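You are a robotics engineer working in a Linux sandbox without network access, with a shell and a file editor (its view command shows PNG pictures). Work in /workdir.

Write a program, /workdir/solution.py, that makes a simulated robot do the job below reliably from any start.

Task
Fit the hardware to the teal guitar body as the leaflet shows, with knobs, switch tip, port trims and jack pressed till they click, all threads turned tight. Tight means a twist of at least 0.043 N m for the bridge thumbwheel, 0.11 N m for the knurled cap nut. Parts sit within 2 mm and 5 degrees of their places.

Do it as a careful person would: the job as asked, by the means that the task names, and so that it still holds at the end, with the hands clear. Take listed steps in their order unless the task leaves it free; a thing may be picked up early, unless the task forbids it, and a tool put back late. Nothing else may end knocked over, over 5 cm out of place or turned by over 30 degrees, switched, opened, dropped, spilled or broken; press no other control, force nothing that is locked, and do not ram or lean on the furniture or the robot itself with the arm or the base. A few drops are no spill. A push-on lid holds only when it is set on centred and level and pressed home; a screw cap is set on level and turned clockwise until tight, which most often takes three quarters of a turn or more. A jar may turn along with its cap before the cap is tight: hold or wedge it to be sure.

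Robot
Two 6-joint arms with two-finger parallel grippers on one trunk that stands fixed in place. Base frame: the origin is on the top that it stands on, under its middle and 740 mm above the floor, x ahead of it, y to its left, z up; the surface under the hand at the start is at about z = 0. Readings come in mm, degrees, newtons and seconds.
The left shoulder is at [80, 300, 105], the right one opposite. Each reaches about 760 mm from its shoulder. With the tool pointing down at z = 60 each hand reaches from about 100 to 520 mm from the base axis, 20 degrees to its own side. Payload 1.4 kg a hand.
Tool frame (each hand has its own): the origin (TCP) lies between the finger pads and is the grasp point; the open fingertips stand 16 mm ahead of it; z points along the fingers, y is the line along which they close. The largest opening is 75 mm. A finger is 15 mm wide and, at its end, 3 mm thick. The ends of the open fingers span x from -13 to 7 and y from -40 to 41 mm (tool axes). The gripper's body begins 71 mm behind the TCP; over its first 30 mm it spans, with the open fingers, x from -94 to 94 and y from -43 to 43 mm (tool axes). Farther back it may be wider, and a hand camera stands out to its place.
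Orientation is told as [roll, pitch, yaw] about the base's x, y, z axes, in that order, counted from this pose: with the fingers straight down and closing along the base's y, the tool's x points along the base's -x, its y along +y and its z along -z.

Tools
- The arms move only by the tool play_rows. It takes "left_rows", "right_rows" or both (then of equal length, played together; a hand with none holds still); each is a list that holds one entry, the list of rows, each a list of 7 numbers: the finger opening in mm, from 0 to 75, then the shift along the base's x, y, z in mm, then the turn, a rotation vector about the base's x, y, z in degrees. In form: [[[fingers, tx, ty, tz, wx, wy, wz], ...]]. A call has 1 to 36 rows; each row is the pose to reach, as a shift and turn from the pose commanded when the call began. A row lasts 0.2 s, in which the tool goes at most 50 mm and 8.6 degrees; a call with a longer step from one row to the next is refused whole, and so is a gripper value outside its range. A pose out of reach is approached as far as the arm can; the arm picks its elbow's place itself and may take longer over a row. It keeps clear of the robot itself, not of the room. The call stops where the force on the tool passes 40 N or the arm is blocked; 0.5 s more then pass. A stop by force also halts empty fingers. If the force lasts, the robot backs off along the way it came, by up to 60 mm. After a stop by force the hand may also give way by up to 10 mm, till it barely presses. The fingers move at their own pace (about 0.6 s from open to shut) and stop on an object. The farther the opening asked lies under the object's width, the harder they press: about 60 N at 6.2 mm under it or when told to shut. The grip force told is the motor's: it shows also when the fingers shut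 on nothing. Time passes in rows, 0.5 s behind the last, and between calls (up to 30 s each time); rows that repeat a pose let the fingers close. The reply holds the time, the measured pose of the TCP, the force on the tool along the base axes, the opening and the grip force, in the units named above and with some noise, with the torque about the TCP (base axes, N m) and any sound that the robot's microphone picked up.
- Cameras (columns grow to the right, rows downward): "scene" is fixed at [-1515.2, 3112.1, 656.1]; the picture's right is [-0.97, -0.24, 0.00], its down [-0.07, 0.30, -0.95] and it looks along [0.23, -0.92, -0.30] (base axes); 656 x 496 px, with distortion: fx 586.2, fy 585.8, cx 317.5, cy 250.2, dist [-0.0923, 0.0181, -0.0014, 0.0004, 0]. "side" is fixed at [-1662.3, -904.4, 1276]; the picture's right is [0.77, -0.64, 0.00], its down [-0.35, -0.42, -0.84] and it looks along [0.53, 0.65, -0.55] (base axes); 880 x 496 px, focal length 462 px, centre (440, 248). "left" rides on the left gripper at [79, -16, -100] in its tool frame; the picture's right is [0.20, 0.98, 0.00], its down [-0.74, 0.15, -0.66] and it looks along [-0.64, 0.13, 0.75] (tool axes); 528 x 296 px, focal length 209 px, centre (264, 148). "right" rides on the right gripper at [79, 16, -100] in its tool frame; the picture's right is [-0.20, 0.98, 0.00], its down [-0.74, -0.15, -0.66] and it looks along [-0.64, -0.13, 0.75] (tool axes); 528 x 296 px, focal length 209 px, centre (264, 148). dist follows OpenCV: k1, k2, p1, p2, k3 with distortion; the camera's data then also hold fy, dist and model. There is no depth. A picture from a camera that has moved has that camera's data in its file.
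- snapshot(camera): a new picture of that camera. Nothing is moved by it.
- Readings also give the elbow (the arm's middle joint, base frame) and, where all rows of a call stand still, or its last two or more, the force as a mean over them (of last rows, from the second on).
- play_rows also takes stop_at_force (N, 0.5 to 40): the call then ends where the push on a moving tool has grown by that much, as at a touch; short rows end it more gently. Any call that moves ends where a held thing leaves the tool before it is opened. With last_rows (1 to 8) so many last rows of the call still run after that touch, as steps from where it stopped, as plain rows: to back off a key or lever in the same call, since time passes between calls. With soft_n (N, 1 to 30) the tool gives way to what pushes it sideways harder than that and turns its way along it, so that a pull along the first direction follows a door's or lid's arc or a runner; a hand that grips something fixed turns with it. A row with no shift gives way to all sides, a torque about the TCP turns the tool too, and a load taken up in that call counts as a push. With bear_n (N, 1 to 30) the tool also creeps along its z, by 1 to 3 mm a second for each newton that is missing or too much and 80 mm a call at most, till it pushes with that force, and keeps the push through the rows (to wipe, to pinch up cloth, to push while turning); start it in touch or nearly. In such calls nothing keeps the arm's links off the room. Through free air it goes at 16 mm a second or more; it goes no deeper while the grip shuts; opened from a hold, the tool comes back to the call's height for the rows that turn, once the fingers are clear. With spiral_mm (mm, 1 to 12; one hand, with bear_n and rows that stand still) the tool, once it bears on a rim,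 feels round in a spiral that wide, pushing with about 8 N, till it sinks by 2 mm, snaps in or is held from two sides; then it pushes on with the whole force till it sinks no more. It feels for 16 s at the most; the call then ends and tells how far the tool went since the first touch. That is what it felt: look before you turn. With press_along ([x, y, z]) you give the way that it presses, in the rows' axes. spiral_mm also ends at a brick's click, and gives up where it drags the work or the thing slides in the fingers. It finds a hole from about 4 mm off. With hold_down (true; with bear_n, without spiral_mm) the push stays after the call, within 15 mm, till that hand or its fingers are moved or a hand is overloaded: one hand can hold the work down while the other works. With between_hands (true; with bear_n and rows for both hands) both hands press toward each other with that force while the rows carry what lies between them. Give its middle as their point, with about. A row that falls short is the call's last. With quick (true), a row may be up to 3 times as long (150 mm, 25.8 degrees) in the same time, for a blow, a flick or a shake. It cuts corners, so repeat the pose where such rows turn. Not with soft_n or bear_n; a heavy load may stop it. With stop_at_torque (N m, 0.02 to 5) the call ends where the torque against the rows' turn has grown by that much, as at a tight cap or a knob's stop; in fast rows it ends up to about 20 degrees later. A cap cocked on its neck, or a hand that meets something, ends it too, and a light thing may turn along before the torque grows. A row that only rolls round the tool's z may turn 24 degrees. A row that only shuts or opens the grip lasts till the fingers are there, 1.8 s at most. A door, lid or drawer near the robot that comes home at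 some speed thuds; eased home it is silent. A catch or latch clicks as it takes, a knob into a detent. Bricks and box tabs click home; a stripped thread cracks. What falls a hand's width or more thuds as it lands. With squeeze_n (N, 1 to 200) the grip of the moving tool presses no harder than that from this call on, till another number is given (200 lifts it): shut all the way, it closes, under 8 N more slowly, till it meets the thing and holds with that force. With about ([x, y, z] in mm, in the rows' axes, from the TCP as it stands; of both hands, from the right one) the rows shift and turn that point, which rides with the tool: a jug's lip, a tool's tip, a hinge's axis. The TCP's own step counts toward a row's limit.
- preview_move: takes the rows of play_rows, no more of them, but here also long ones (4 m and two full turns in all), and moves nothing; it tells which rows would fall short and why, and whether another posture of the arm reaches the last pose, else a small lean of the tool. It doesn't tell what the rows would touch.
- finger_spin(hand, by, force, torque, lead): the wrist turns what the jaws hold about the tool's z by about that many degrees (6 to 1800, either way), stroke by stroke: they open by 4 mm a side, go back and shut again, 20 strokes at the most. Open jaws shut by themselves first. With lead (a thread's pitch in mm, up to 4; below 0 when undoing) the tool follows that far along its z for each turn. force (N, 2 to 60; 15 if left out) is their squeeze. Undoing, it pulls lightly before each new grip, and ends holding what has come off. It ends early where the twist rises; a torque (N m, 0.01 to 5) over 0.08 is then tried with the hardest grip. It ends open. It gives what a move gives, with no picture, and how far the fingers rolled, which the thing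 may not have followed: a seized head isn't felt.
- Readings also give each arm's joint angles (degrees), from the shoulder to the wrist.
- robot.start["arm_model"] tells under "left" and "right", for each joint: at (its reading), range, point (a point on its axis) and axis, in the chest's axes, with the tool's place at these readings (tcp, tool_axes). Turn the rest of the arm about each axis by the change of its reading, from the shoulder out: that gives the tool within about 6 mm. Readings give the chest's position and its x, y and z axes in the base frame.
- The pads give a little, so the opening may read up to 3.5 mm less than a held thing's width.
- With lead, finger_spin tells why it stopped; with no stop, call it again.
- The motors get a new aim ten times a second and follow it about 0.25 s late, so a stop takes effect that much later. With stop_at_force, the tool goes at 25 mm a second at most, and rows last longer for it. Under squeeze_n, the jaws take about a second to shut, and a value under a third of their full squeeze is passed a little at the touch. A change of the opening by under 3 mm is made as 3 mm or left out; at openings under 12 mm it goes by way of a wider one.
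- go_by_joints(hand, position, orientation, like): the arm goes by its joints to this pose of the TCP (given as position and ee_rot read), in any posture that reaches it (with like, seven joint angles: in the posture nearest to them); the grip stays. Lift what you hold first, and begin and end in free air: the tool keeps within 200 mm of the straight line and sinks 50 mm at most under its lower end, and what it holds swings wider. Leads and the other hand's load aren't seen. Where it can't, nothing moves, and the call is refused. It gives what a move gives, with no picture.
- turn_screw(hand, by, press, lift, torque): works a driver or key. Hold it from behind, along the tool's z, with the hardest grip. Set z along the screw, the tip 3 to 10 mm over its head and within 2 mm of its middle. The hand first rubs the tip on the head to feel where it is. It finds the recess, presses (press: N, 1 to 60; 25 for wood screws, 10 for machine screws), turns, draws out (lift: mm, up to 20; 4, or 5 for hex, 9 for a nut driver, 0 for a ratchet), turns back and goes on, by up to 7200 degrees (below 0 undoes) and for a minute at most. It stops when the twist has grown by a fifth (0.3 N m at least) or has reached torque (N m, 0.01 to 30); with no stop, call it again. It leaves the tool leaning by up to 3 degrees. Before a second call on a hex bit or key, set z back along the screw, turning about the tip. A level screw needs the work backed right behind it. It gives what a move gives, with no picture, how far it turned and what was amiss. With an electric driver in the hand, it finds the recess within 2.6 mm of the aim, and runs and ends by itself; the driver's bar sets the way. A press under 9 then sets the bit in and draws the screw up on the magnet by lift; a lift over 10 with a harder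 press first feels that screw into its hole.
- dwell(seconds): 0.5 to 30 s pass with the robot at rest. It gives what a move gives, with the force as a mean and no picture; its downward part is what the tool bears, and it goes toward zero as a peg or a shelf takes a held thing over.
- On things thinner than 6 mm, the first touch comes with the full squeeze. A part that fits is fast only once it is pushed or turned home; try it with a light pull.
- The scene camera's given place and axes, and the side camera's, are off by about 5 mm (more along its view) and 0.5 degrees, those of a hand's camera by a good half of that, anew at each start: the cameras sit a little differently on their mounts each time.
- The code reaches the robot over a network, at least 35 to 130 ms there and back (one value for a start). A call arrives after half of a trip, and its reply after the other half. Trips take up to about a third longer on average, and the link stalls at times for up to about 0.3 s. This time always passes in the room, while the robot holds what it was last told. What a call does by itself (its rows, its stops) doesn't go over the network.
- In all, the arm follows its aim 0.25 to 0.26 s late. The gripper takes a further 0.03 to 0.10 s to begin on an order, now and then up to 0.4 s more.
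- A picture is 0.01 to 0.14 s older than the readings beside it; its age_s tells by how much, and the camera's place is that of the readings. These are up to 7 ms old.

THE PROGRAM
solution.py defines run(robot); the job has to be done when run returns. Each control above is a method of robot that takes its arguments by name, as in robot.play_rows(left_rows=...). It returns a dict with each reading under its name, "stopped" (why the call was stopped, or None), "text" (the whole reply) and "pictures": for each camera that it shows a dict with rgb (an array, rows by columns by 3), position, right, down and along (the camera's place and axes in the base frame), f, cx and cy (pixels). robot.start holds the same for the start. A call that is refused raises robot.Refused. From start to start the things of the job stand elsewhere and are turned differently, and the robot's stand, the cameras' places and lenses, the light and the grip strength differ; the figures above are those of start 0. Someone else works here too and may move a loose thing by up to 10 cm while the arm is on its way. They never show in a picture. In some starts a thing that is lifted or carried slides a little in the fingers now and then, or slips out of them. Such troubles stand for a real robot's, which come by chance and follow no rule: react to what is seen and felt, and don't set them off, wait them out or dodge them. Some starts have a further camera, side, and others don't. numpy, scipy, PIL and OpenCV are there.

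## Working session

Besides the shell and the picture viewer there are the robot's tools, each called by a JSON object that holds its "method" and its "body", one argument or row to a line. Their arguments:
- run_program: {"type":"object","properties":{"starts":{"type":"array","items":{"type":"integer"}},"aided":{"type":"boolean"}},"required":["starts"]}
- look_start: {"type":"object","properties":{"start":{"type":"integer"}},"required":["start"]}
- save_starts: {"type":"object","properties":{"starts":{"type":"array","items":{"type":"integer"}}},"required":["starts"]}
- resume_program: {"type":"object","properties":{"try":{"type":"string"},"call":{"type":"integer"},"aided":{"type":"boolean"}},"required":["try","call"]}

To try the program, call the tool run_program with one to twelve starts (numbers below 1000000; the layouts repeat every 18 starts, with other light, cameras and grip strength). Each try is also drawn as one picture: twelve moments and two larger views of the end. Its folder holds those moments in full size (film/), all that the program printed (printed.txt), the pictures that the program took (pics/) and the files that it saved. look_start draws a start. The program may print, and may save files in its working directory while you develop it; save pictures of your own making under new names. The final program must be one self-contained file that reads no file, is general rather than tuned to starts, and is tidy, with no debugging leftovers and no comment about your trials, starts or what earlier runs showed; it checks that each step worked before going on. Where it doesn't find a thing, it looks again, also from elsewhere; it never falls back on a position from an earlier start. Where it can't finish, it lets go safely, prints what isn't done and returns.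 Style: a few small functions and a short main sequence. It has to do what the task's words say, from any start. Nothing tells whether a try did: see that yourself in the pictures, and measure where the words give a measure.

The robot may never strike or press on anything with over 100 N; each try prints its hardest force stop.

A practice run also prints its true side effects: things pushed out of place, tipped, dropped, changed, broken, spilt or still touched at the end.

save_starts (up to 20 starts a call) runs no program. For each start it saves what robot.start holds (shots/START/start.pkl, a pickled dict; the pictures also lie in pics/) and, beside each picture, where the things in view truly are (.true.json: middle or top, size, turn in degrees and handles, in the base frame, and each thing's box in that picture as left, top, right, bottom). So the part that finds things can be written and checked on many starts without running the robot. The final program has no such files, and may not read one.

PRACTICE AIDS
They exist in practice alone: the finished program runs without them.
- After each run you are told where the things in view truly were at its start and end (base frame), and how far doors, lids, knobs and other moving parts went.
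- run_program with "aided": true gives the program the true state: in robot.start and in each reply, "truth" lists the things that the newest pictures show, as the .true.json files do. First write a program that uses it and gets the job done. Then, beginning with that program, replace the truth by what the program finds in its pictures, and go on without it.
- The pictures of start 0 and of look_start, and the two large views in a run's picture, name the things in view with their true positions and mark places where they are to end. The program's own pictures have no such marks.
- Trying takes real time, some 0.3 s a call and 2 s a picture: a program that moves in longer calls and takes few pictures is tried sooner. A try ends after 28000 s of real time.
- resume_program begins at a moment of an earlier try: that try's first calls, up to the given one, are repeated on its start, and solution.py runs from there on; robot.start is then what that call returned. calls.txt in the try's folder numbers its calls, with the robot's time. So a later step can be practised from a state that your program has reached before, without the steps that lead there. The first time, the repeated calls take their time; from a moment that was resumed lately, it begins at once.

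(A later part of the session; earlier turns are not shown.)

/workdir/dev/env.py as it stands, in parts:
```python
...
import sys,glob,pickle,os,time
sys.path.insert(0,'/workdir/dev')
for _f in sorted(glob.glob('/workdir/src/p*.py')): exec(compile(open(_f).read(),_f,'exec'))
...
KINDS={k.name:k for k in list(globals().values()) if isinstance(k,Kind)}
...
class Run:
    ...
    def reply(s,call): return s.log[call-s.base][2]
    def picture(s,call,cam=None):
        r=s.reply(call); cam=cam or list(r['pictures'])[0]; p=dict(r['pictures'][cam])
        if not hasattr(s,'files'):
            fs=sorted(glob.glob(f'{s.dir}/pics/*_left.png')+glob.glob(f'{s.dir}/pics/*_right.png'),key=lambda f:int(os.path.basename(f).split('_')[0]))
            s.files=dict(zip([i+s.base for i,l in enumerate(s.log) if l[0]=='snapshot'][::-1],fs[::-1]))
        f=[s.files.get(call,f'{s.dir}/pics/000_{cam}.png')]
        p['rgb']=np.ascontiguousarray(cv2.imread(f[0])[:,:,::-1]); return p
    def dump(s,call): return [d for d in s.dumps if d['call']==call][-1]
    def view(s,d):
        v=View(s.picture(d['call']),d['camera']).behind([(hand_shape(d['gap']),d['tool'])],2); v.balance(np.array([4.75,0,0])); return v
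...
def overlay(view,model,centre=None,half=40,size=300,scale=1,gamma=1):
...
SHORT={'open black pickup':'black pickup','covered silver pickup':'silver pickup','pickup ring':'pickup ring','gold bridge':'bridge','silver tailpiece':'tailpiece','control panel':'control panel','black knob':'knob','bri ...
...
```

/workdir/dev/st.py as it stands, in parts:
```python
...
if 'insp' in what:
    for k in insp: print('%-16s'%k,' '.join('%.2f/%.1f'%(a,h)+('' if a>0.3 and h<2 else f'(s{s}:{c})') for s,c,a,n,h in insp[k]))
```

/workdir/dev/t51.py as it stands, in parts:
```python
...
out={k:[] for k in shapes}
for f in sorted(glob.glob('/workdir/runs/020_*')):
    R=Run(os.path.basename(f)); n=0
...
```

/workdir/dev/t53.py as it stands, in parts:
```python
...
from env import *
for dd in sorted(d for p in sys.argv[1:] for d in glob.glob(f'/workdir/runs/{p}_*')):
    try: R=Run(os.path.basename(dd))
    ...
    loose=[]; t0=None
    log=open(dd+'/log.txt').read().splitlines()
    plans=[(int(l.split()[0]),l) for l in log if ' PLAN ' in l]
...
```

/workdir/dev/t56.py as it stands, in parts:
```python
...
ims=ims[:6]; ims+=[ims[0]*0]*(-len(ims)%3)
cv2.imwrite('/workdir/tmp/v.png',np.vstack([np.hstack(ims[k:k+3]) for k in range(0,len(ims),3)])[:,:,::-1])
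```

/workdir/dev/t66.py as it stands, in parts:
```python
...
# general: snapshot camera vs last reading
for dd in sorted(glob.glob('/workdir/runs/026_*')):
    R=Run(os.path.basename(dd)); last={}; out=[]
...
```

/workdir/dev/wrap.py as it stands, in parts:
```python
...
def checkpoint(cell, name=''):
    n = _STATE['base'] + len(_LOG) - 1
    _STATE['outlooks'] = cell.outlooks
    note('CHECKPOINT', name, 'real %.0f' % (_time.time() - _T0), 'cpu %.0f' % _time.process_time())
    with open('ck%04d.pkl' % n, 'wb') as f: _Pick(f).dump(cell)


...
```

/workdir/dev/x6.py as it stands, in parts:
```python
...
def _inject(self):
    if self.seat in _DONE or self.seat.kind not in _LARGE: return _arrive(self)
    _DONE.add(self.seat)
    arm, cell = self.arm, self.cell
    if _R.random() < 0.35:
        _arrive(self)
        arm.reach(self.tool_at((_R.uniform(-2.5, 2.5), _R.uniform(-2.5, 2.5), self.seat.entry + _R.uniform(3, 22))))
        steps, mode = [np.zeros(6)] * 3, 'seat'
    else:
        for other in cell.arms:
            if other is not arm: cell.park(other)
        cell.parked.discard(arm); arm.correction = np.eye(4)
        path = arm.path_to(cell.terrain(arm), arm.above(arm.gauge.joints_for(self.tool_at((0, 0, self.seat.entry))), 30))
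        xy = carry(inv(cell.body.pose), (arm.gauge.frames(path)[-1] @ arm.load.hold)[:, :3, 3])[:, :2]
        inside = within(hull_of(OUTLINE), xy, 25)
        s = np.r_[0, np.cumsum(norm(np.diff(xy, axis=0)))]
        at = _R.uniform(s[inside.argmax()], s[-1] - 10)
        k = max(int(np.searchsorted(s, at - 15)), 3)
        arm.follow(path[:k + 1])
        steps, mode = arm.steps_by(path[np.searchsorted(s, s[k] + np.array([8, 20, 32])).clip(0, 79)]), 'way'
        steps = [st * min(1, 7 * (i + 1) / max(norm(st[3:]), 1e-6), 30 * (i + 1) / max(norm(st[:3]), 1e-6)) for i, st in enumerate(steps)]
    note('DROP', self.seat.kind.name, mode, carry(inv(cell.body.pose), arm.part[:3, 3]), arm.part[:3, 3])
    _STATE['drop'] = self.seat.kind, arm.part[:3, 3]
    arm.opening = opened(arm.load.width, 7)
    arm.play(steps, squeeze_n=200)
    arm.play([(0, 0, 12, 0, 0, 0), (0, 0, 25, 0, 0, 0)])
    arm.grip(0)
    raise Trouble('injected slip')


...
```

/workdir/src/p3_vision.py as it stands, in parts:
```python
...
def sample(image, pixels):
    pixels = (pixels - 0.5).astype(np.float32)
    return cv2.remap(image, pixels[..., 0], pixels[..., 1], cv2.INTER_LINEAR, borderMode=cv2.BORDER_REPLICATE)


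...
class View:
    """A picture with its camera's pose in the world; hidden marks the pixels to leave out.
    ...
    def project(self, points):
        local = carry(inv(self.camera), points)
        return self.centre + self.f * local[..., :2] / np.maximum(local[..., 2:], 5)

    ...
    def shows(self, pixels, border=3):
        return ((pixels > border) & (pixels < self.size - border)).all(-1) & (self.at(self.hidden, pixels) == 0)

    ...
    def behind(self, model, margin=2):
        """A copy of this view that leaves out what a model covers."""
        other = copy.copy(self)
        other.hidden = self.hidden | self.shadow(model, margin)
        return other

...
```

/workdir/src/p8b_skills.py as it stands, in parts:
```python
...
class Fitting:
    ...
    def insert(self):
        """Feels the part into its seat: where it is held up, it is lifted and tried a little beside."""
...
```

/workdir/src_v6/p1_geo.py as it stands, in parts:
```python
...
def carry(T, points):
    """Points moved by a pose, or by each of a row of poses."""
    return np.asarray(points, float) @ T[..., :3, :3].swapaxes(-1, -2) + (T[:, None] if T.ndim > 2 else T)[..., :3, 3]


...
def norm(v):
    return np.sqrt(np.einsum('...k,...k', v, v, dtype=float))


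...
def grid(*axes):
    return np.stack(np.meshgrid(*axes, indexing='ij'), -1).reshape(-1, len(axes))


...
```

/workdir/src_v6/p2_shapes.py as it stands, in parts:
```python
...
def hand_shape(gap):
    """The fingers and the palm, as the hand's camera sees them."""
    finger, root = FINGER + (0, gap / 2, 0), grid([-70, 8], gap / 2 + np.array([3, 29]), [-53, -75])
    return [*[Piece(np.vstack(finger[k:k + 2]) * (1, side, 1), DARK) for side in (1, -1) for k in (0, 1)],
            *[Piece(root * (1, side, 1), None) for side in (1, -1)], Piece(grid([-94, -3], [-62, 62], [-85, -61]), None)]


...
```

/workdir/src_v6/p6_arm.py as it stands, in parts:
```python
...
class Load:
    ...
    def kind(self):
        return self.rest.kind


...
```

```bash
cd /workdir && cat > dev/drops.py <<'E'
import sys; sys.path.insert(0,'/workdir/dev')
from env import *
import re,collections
for dd in sorted(d for p in sys.argv[1:] for d in glob.glob(f'/workdir/runs/{p}_*')):
    R=Run(os.path.basename(dd)); L=open(dd+'/log.txt').read().split('\n')
    for i,l in enumerate(L):
        m=re.match(r'(\d+) DROP (.*) (seat|way) \[(.*?)\] \[(.*?)\]',l)
        if not m: continue
        c=int(m[1]); name=m[2]; w=np.array(m[5].split(),float); rel=np.array(m[4].split(),float)
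        j=next(k for k in range(i,len(L)) if 'CHECKPOINT' in L[k] or 'END' in L[k]); end=int(L[j].split()[0])
        before=[t['centre'] for r in R.log[:c-R.base] for t in r[2].get('truth') or [] if SHORT.get(t['name'])==name and 'centre' in t]
        tr=None
        for r in R.log[c+4-R.base:end-R.base]:
            ts=[t for t in r[2].get('truth') or [] if SHORT.get(t['name'])==name and 'centre' in t and norm(np.subtract(t['centre'][:2],w[:2]))<170 and not any(norm(np.subtract(t['centre'],b))<3 for b in before)]
            if ts: tr=ts[0]; break
        f=next((x for x in L[i:j] if ' FOUND' in x),'')
        fs=[(np.array(a.split(),float)[:3],float(b)) for a,b in re.findall(r'\(\[(.*?)\] (.*?)\)',f)]
        fs=[x for x in fs if norm(x[0][:2]-w[:2])<170]
        mis=collections.Counter(re.sub(r'the |'+name+' ?','',x.split('PRINT ')[1].replace('Mishap: ',''))[:22] for x in L[i:j] if 'PRINT' in x and 'injected' not in x)
        print(dd[-2:],c,name[:9],m[3],'z%.0f'%rel[2],'T',tr and ([int(v) for v in tr['centre']],tr['tilt']),'F',[(x[0].round().astype(int).tolist(),round(x[1])) for x in fs],end-c,dict(mis) or '')
E
python3 dev/drops.py 027 | sed "s/'//g" | cut -c1-210
```

```text
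73 102 black pic way z36 T ([360, -140, 50], 0) F [([355, -141, 50], 0)] 63 
73 173 silver pi way z48 T ([399, -281, 34], 53) F [] 129 {FAILED no was found: 1}
73 316 pickup ri way z63 T ([465, -316, 4], 0) F [([460, -317, 4], 0)] 58 
73 386 tailpiece way z44 T ([397, 118, 6], 180) F [([393, 120, 6], 0)] 49 
73 447 bridge way z69 T ([292, 41, 44], 0) F [] 58 {is gone.: 1}
73 518 control p way z53 T ([464, 125, 17], 71) F [] 111 {FAILED no was found: 1}
73 642 jack seat z12 T ([208, -17, 46], 74) F [([203, -19, 48], 80)] 89 
73 743 large por way z78 T ([388, 247, 17], 73) F [] 136 {FAILED no was found: 1}
73 1104 small por way z58 T ([416, -66, 52], 73) F [([416, -63, 45], 38)] 97 {is gone.: 1}
74 100 black pic seat z10 T ([351, 12, 45], 9) F [([357, 14, 40], 1)] 6 
74 114 silver pi way z55 T ([426, -312, 12], 180) F [] 105 {FAILED no was found: 1}
74 227 pickup ri way z74 T ([420, -119, 42], 0) F [([426, -118, 42], 0)] 46 
74 286 tailpiece seat z25 T ([350, 112, 63], 0) F [([352, 113, 59], 6)] 99 {FAILED could not be fi: 1}
74 393 bridge way z217 T ([253, 57, 45], 90) F [([272, 60, 44], 14)] 31 {something is in way of: 13, FAILED could not be fi: 1}
74 553 jack seat z9 T ([215, 75, 32], 0) F [([219, 76, 33], 1)] 31 
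74 593 large por way z58 T ([482, 87, 46], 0) F [([485, 90, 45], 0)] 63 
74 668 small por seat z18 T ([469, 77, 41], 16) F [([472, 81, 43], 15)] 1083 {left hand is held up.: 1, did not go in.: 4, FAILED could not be fi: 1}
74 1759 small por way z56 T ([451, 156, 46], 0) F [([471, 81, 43], 15), ([454, 159, 45], 0)] 69 
75 92 black pic seat z21 T ([352, -287, 44], 16) F [([360, -287, 41], 2)] 29 
75 129 silver pi way z57 T ([383, -424, 50], 0) F [([392, -426, 49], 0)] 172 
75 310 pickup ri way z57 T ([338, -400, 49], 19) F [([346, -402, 50], 17)] 31 {something is in way of: 13, FAILED could not be fi: 1}
75 377 pickup ri seat z19 T ([338, -404, 49], 18) F [([345, -405, 50], 17)] 21 {FAILED could not be fi: 1}
75 418 tailpiece way z44 T ([338, -147, 44], 0) F [([347, -150, 44], 0)] 46 
75 494 bridge way z68 T ([347, -152, 44], 0) F [] 61 
75 563 control p way z57 T ([326, -140, 62], 12) F [] 155 {is out of reach.: 13, FAILED could not be fi: 1}
75 733 jack seat z16 T None F [] 138 {is gone.: 1, FAILED could not be fi: 1}
75 904 large por seat z14 T None F [([468, -263, 41], 23)] 104 {FAILED could not be fi: 1}
75 1020 small por seat z18 T None F [([468, -234, 47], 16)] 48 {is gone.: 1}
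75 1080 small por way z36 T None F [] 128 {FAILED no was found: 1}
76 90 black pic way z40 T ([228, 50, 12], 0) F [([224, 49, 12], 0)] 43 
76 141 silver pi way z57 T ([362, 40, 44], 18) F [([366, 44, 41], 4)] 31 {something is in way of: 13, FAILED could not be fi: 1}
76 207 pickup ri seat z27 T ([352, 212, 42], 0) F [([348, 210, 43], 0)] 6 
76 230 tailpiece way z45 T ([360, 344, 44], 180) F [([359, 342, 44], 0)] 46 
76 284 bridge way z57 T ([351, 361, 44], 0) F [([348, 360, 44], 0)] 50 
76 344 control p way z63 T ([344, 387, 54], 74) F [] 114 {FAILED no was found: 1}
76 489 jack way z81 T ([251, 31, 10], 80) F [([244, 32, 10], 80)] 87 
76 586 large por way z155 T ([512, 307, 46], 0) F [] 69 
76 663 small por way z57 T ([479, 317, 46], 0) F [([476, 314, 46], 0)] 69 
76 740 small por way z40 T ([471, 282, 49], 0) F [] 70 
77 103 black pic way z43 T ([302, 85, 50], 0) F [([290, 88, 49], 0)] 47 
77 183 silver pi seat z8 T ([351, 128, 45], 9) F [([341, 131, 44], 6)] 98 {FAILED could not be fi: 1}
77 296 pickup ri seat z26 T ([356, 212, 49], 9) F [([340, 214, 50], 4)] 108 {FAILED could not be fi: 1}
77 434 tailpiece seat z40 T ([351, 352, 47], 90) F [] 198 {is gone.: 3, FAILED no was found: 1}
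77 641 bridge way z159 T ([448, 345, 44], 139) F [([440, 349, 42], 30)] 50 {something is in way of: 12, FAILED could not be fi: 1}
77 701 control p way z52 T ([424, 417, 17], 71) F [] 147 {FAILED no was found: 1}
77 880 jack way z62 T ([325, 179, 48], 81) F [] 112 {a move was refused: ro: 1, is gone.: 1, FAILED no was found: 1}
77 1000 large por way z55 T ([377, 399, 21], 116) F [] 129 {FAILED no was found: 1}
77 1141 small por seat z14 T ([467, 277, 42], 27) F [] 120 {FAILED could not be fi: 1}
77 1274 small por seat z21 T ([444, 194, 42], 26) F [([435, 195, 32], 1)] 54 {left arm was stopped: : 1}
78 80 black pic seat z12 T ([353, 312, 40], 0) F [([340, 308, 41], 0)] 8 
78 96 silver pi way z97 T ([383, 87, 19], 90) F [] 116 {FAILED no was found: 1}
78 227 pickup ri seat z19 T ([352, 312, 42], 0) F [([340, 308, 44], 1)] 6 
78 246 tailpiece seat z29 T ([352, 415, 59], 30) F [] 143 {is gone.: 1, FAILED no was found: 1}
78 399 bridge way z49 T ([395, 583, 7], 90) F [([390, 581, 6], 0)] 556 {is gone.: 1, is not where it was.: 7, did not go in.: 1, unconfirmed : 1}
78 1109 jack way z64 T ([421, 162, 48], 80) F [([482, 251, 48], 80)] 140 {is gone.: 1, is out of reach.: 10, FAILED could not be fi: 1}
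78 1262 large por seat z23 T ([459, 338, 41], 22) F [([447, 332, 43], 22)] 191 {FAILED could not be fi: 1}
78 1464 small por way z59 T ([535, 463, 8], 180) F [] 203 {guitar body is not whe: 4}
79 81 black pic way z41 T ([423, 226, 50], 0) F [([416, 221, 50], 0)] 45 
79 155 silver pi way z28 T ([354, 170, 50], 0) F [([348, 167, 49], 0)] 43 
79 231 pickup ri seat z32 T ([351, 320, 49], 18) F [([344, 316, 51], 18)] 103 {FAILED could not be fi: 1}
79 370 pickup ri way z55 T ([389, 131, 25], 28) F [] 82 
79 479 tailpiece way z86 T ([352, 299, 57], 0) F [] 116 {FAILED no was found: 1}
79 608 bridge seat z37 T ([350, 354, 64], 21) F [([346, 352, 45], 1)] 78 {unconfirmed : 1}
79 695 control p way z56 T ([265, 385, 55], 71) F [] 231 {FAILED could not be fi: 1}
79 956 jack way z74 T ([254, 331, 28], 7) F [] 191 {is gone.: 12, FAILED could not be fi: 1}
79 1156 large por way z54 T ([466, 381, 51], 65) F [] 125 {FAILED no was found: 1}
79 1295 small por seat z13 T ([464, 384, 61], 0) F [] 153 {left hand is held up.: 1, guitar body is not whe: 1, FAILED could not be fi: 1}
79 1460 small por seat z11 T ([446, 295, 42], 27) F [] 59 {guitar body is not whe: 1}
80 111 black pic seat z15 T ([355, -291, 50], 0) F [([364, -290, 49], 0)] 83 {FAILED could not be fi: 1}
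80 202 silver pi way z51 T ([334, -558, 19], 90) F [([352, -567, 11], 0)] 74 {is not where it was.: 13, FAILED could not be fi: 1}
80 310 tailpiece seat z36 T ([352, -188, 47], 0) F [([361, -187, 47], 0)] 6 
80 351 bridge seat z30 T ([353, -264, 44], 180) F [([365, -263, 44], 0)] 165 {fingers did not close : 1}
80 524 control p way z50 T ([287, -229, 56], 0) F [([295, -229, 56], 0)] 144 {guitar body is not whe: 1, FAILED could not be fi: 1}
80 697 jack way z44 T ([125, -138, 10], 80) F [([134, -138, 10], 80)] 89 
80 799 large por seat z18 T ([460, -262, 41], 20) F [([469, -261, 42], 20)] 107 {FAILED could not be fi: 1}
80 917 small por way z58 T ([391, -150, 46], 0) F [([401, -149, 45], 0)] 160 {is not where it was.: 1}
80 1086 small por way z72 T ([502, -182, 46], 0) F [([512, -181, 46], 0)] 77 
```

```bash
cd /workdir && cat > dev/t69.py <<'E'
import sys; sys.path.insert(0,'/workdir/dev')
from env import *
CASES=[(73,386,(397,118,6)),(76,230,(360,344,44)),(75,418,(338,-147,44)),(77,434,(351,352,47)),(74,114,(426,-312,12)),(78,96,(383,87,19)),(80,202,(334,-558,19)),(73,518,(464,125,17)),(77,701,(424,417,17)),(73,743,(388,247,17)),(78,1464,(535,463,8)),(77,1000,(377,399,21)),(80,351,(353,-264,44)),(78,399,(395,583,7)),(74,393,(253,57,45)),(75,494,(347,-152,44))]
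ims=[]
for s,c,p in CASES:
    R=Run('027_start%d'%s); p=np.array(p,float); got=[]
    sh=R.dump([d['call'] for d in R.dumps if d['call']<=c+10][-1]); b=[t for t in sh['things'] if t[0]=='guitar body'][0][1]
    p[:2]+=b[:2,3]-(352,round((b[1,3]-10.5)/100)*100+11.5)
    for d in R.dumps:
        if c+4<d['call']<c+40 and not d['load']:
            v=View(R.picture(d['call']),d['camera']).behind([(hand_shape(d['gap']),d['tool'])],2)
            if v.shows(v.project(p+grid([-25,25],[-25,25],[0]))).all(): got.append((norm(p-d['camera'][:3,3]),d['call'],v))
    got=sorted(got,key=lambda g:g[0])[:2]
    for k in range(2):
        im=overlay(got[k][2],None,p,60,200) if k<len(got) else np.zeros((200,200,3),np.uint8)
        im=cv2.resize(im,(200,200)); cv2.putText(im,'%d:%d'%(s,got[k][1] if k<len(got) else 0),(2,12),0,0.4,(255,255,0)); ims.append(im)
cv2.imwrite('/workdir/tmp/v.png',np.vstack([np.hstack(ims[k:k+8]) for k in range(0,len(ims),8)])[:,:,::-1])
E
python3 dev/t69.py
```

```text
(no output)
```

View /workdir/tmp/v.png

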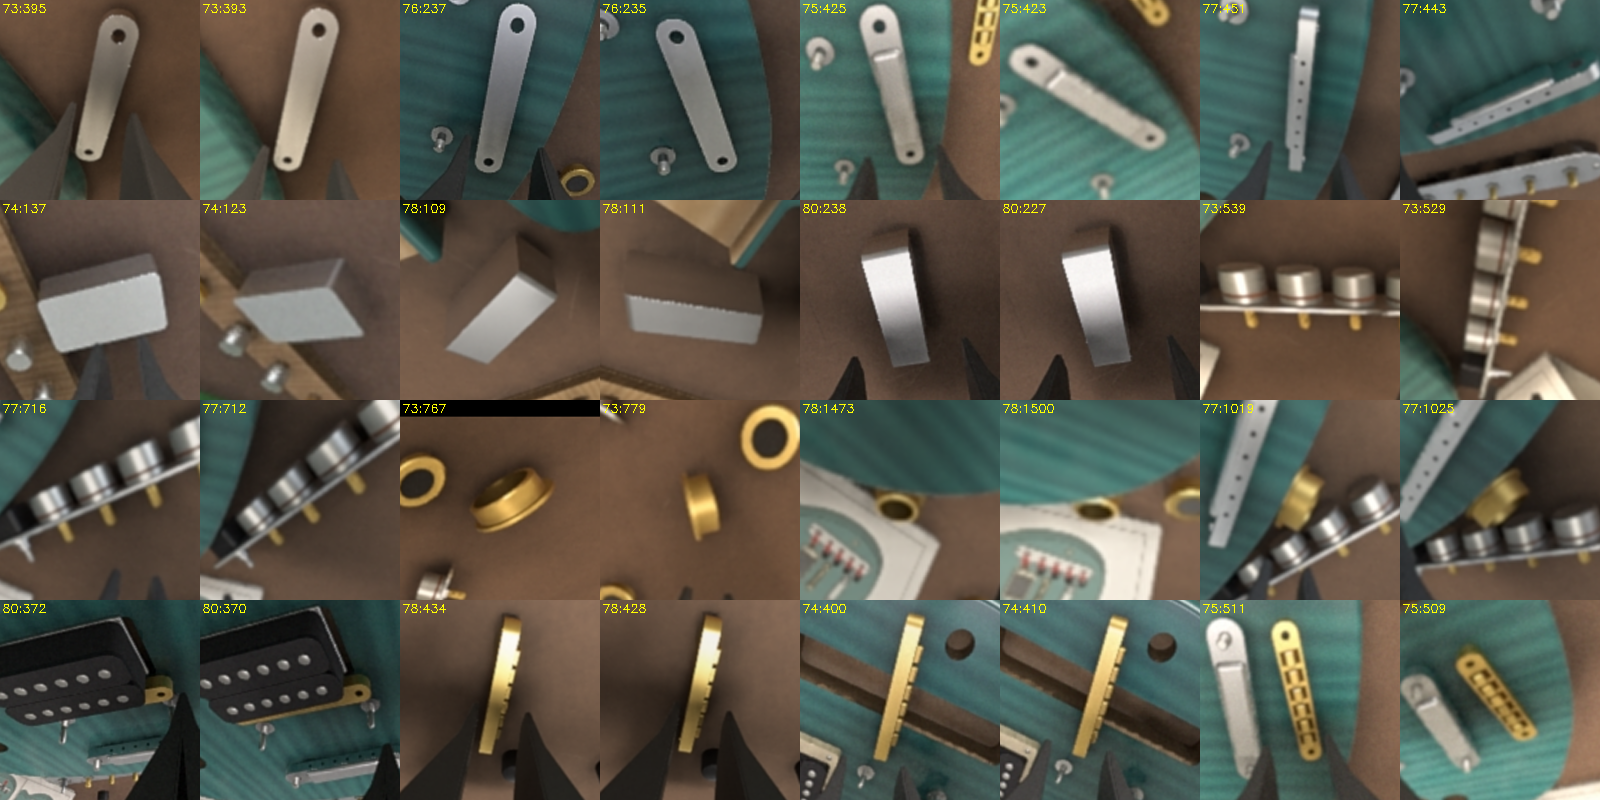

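```bash
cd /workdir && cat > dev/t70.py <<'E'
import sys; sys.path.insert(0,'/workdir/dev')
from env import *
import re
def relief(view,T,kind):
    pixels = view.project(carry(T, grid(np.linspace(-0.68, 0.68, 60) * kind.radius, [-2.5, 0, 2.5], [11])[:, [1, 0, 2]])).reshape(60, 3, 2)
    profile = np.where(view.shows(pixels).all(1), sample(view.colour, pixels)[..., 0].mean(1), np.nan)
    b=abs(profile[4:] - 2 * profile[2:-2] + profile[:-4])
    return np.nanmax(np.r_[b,0]), np.isnan(b).mean()
res={}
for dd in sorted(glob.glob('/workdir/runs/026_*')+glob.glob('/workdir/runs/027_*')+glob.glob('/workdir/runs/020_*')+['/workdir/runs/018_start31']):
    try: R=Run(os.path.basename(dd))
    except Exception as e: continue
    L=open(dd+'/log.txt').read().split('\n')
    for i,l in enumerate(L):
        m=re.match(r'(\d+) PLAN (tailpiece|bridge) ',l)
        if not m: continue
        c=int(m[1]); kind=KINDS[m[2]]; out=[]; tilt=None
        for d in [d for d in R.dumps if c<d['call']<c+12 and not d['load']][:2]:
            ts=[t for t in d['things'] if t[0]==m[2] and t[2]]
            if not ts or norm(ts[0][1][:3,3]-d['tool'][:3,3])>120: continue
            tr=[t['tilt'] for t in R.reply(d['call']).get('truth') or [] if SHORT.get(t['name'])==m[2] and 'tilt' in t]
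            tilt=tr[0] if tr else tilt
            out.append('%.2f/%.1f'%relief(R.view(d),ts[0][1],kind))
        if len(out)==2: res.setdefault((m[2],tilt),[]).append(' '.join(out))
for k,v in res.items(): print(k,sorted(v,key=lambda s:s.split()[1]))
E
python3 dev/t70.py | sed "s/'//g"
```

```text
(tailpiece, 0) [1.27/0.0 0.07/0.0, 0.36/0.9 0.31/0.0, 0.34/0.0 0.34/0.0, 0.57/0.0 0.39/0.0, 0.50/0.0 0.39/0.0, 0.29/0.0 0.44/0.0, 0.52/0.0 0.54/0.0, 0.50/0.0 0.56/0.0, 1.09/0.0 0.61/0.0, 0.69/0.0 0.64/0.0, 0.49/0.0 0.65/0.0, 0.64/0.0 0.67/0.0, 0.85/0.0 0.67/0.0, 0.67/0.0 0.71/0.0, 0.57/0.0 0.76/0.0, 0.59/0.0 0.76/0.0, 0.72/0.0 0.78/0.0, 0.78/0.0 0.78/0.0, 0.67/0.0 0.81/0.0, 0.67/0.0 0.83/0.0, 0.93/0.0 0.85/0.0, 0.58/0.0 0.86/0.0, 0.72/0.0 0.87/0.0, 0.79/0.0 0.88/0.0, 0.83/0.0 0.91/0.0, 0.79/0.0 0.92/0.0, 0.80/0.0 0.93/0.0, 0.72/0.0 0.95/0.0, 0.76/0.0 0.99/0.0, 0.69/0.0 0.99/0.0, 0.95/0.0 1.01/0.0, 0.77/0.0 1.07/0.0, 1.12/0.0 1.08/0.0, 1.44/0.0 1.10/0.0, 1.08/0.0 1.27/0.0, 1.25/0.0 1.30/0.0, 1.23/0.0 1.32/0.0, 1.33/0.0 1.33/0.0, 0.95/0.0 1.34/0.0, 1.21/0.0 1.38/0.0, 0.91/0.0 1.41/0.0, 1.72/0.0 1.54/0.0, 1.32/0.0 1.64/0.0, 1.87/0.0 1.65/0.0, 1.90/0.0 1.70/0.0, 1.69/0.0 1.71/0.0, 2.12/0.0 1.97/0.0]
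(tailpiece, 180) [0.02/0.0 0.03/0.0, 0.03/0.0 0.05/0.0, 0.05/0.0 0.05/0.0, 0.04/0.0 0.11/0.0]
(tailpiece, None) [0.06/0.0 0.05/0.0]
(bridge, 0) [0.03/0.0 0.03/0.0, 0.61/0.0 0.57/0.0, 0.42/0.0 0.58/0.0, 0.37/0.0 0.59/0.0, 0.47/0.0 0.62/0.0, 0.31/0.0 0.62/0.0, 0.81/0.0 0.72/0.0, 0.48/0.0 0.76/0.0, 0.76/0.0 0.78/0.0, 0.63/0.0 0.82/0.0, 1.14/0.0 0.87/0.0, 0.52/0.0 0.91/0.0, 0.63/0.0 0.95/0.0, 0.81/0.0 0.95/0.0, 0.57/0.0 0.95/0.0, 0.69/0.0 1.00/0.0, 0.76/0.0 1.02/0.0, 0.69/0.0 1.07/0.0, 0.85/0.0 1.07/0.0, 0.83/0.0 1.09/0.0, 0.94/0.0 1.10/0.0, 0.93/0.0 1.10/0.0, 1.13/0.0 1.12/0.0, 1.42/0.0 1.13/0.0, 0.87/0.0 1.14/0.0, 0.80/0.0 1.15/0.0, 1.10/0.0 1.15/0.0, 0.83/0.0 1.17/0.0, 0.84/0.0 1.18/0.0, 0.80/0.0 1.24/0.0, 1.09/0.0 1.31/0.0, 1.07/0.0 1.36/0.0, 1.20/0.0 1.38/0.0, 1.38/0.0 1.41/0.0, 1.58/0.1 1.42/0.0, 1.43/0.0 1.48/0.0, 1.04/0.0 1.52/0.0, 0.96/0.0 1.52/0.0, 1.01/0.0 1.53/0.0, 0.83/0.0 1.55/0.0, 0.97/0.0 1.68/0.0, 1.42/0.0 1.74/0.0, 1.74/0.0 2.01/0.0]
(bridge, 90) [0.08/0.0 0.06/0.0, 0.19/0.0 0.10/0.0, 0.10/0.0 0.10/0.0, 0.15/0.0 0.12/0.0, 0.18/0.0 0.13/0.0, 0.19/0.0 0.15/0.0, 0.21/0.0 0.17/0.0, 0.21/0.0 0.17/0.0, 0.15/0.0 0.18/0.0, 0.25/0.0 0.18/0.0, 0.22/0.0 0.19/0.0, 0.18/0.0 0.19/0.0, 0.22/0.0 0.21/0.0, 0.18/0.0 0.21/0.0, 0.19/0.0 0.22/0.0, 0.13/0.0 0.24/0.0, 0.24/0.0 0.25/0.0, 0.25/0.0 0.25/0.0, 0.24/0.0 0.38/0.0, 0.16/0.0 0.47/0.0, 0.32/0.0 0.47/0.0, 0.24/0.0 0.48/0.0]
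(bridge, 139) [0.02/0.0 0.02/0.0, 0.03/0.0 0.02/0.0, 0.02/0.0 0.02/0.0, 0.03/0.0 0.02/0.0, 0.02/0.1 0.02/0.0, 0.02/0.0 0.02/0.0, 0.02/0.0 0.02/0.1, 0.02/0.0 0.03/0.0, 0.02/0.0 0.03/0.0, 0.03/0.0 0.03/0.0, 0.03/0.0 0.03/0.0]
(bridge, 21) [0.66/0.0 1.18/0.0]
(bridge, 180) [0.02/0.0 0.04/0.0, 0.02/0.0 0.04/0.0, 0.04/0.0 0.09/0.0, 0.12/0.3 0.14/0.0]
```

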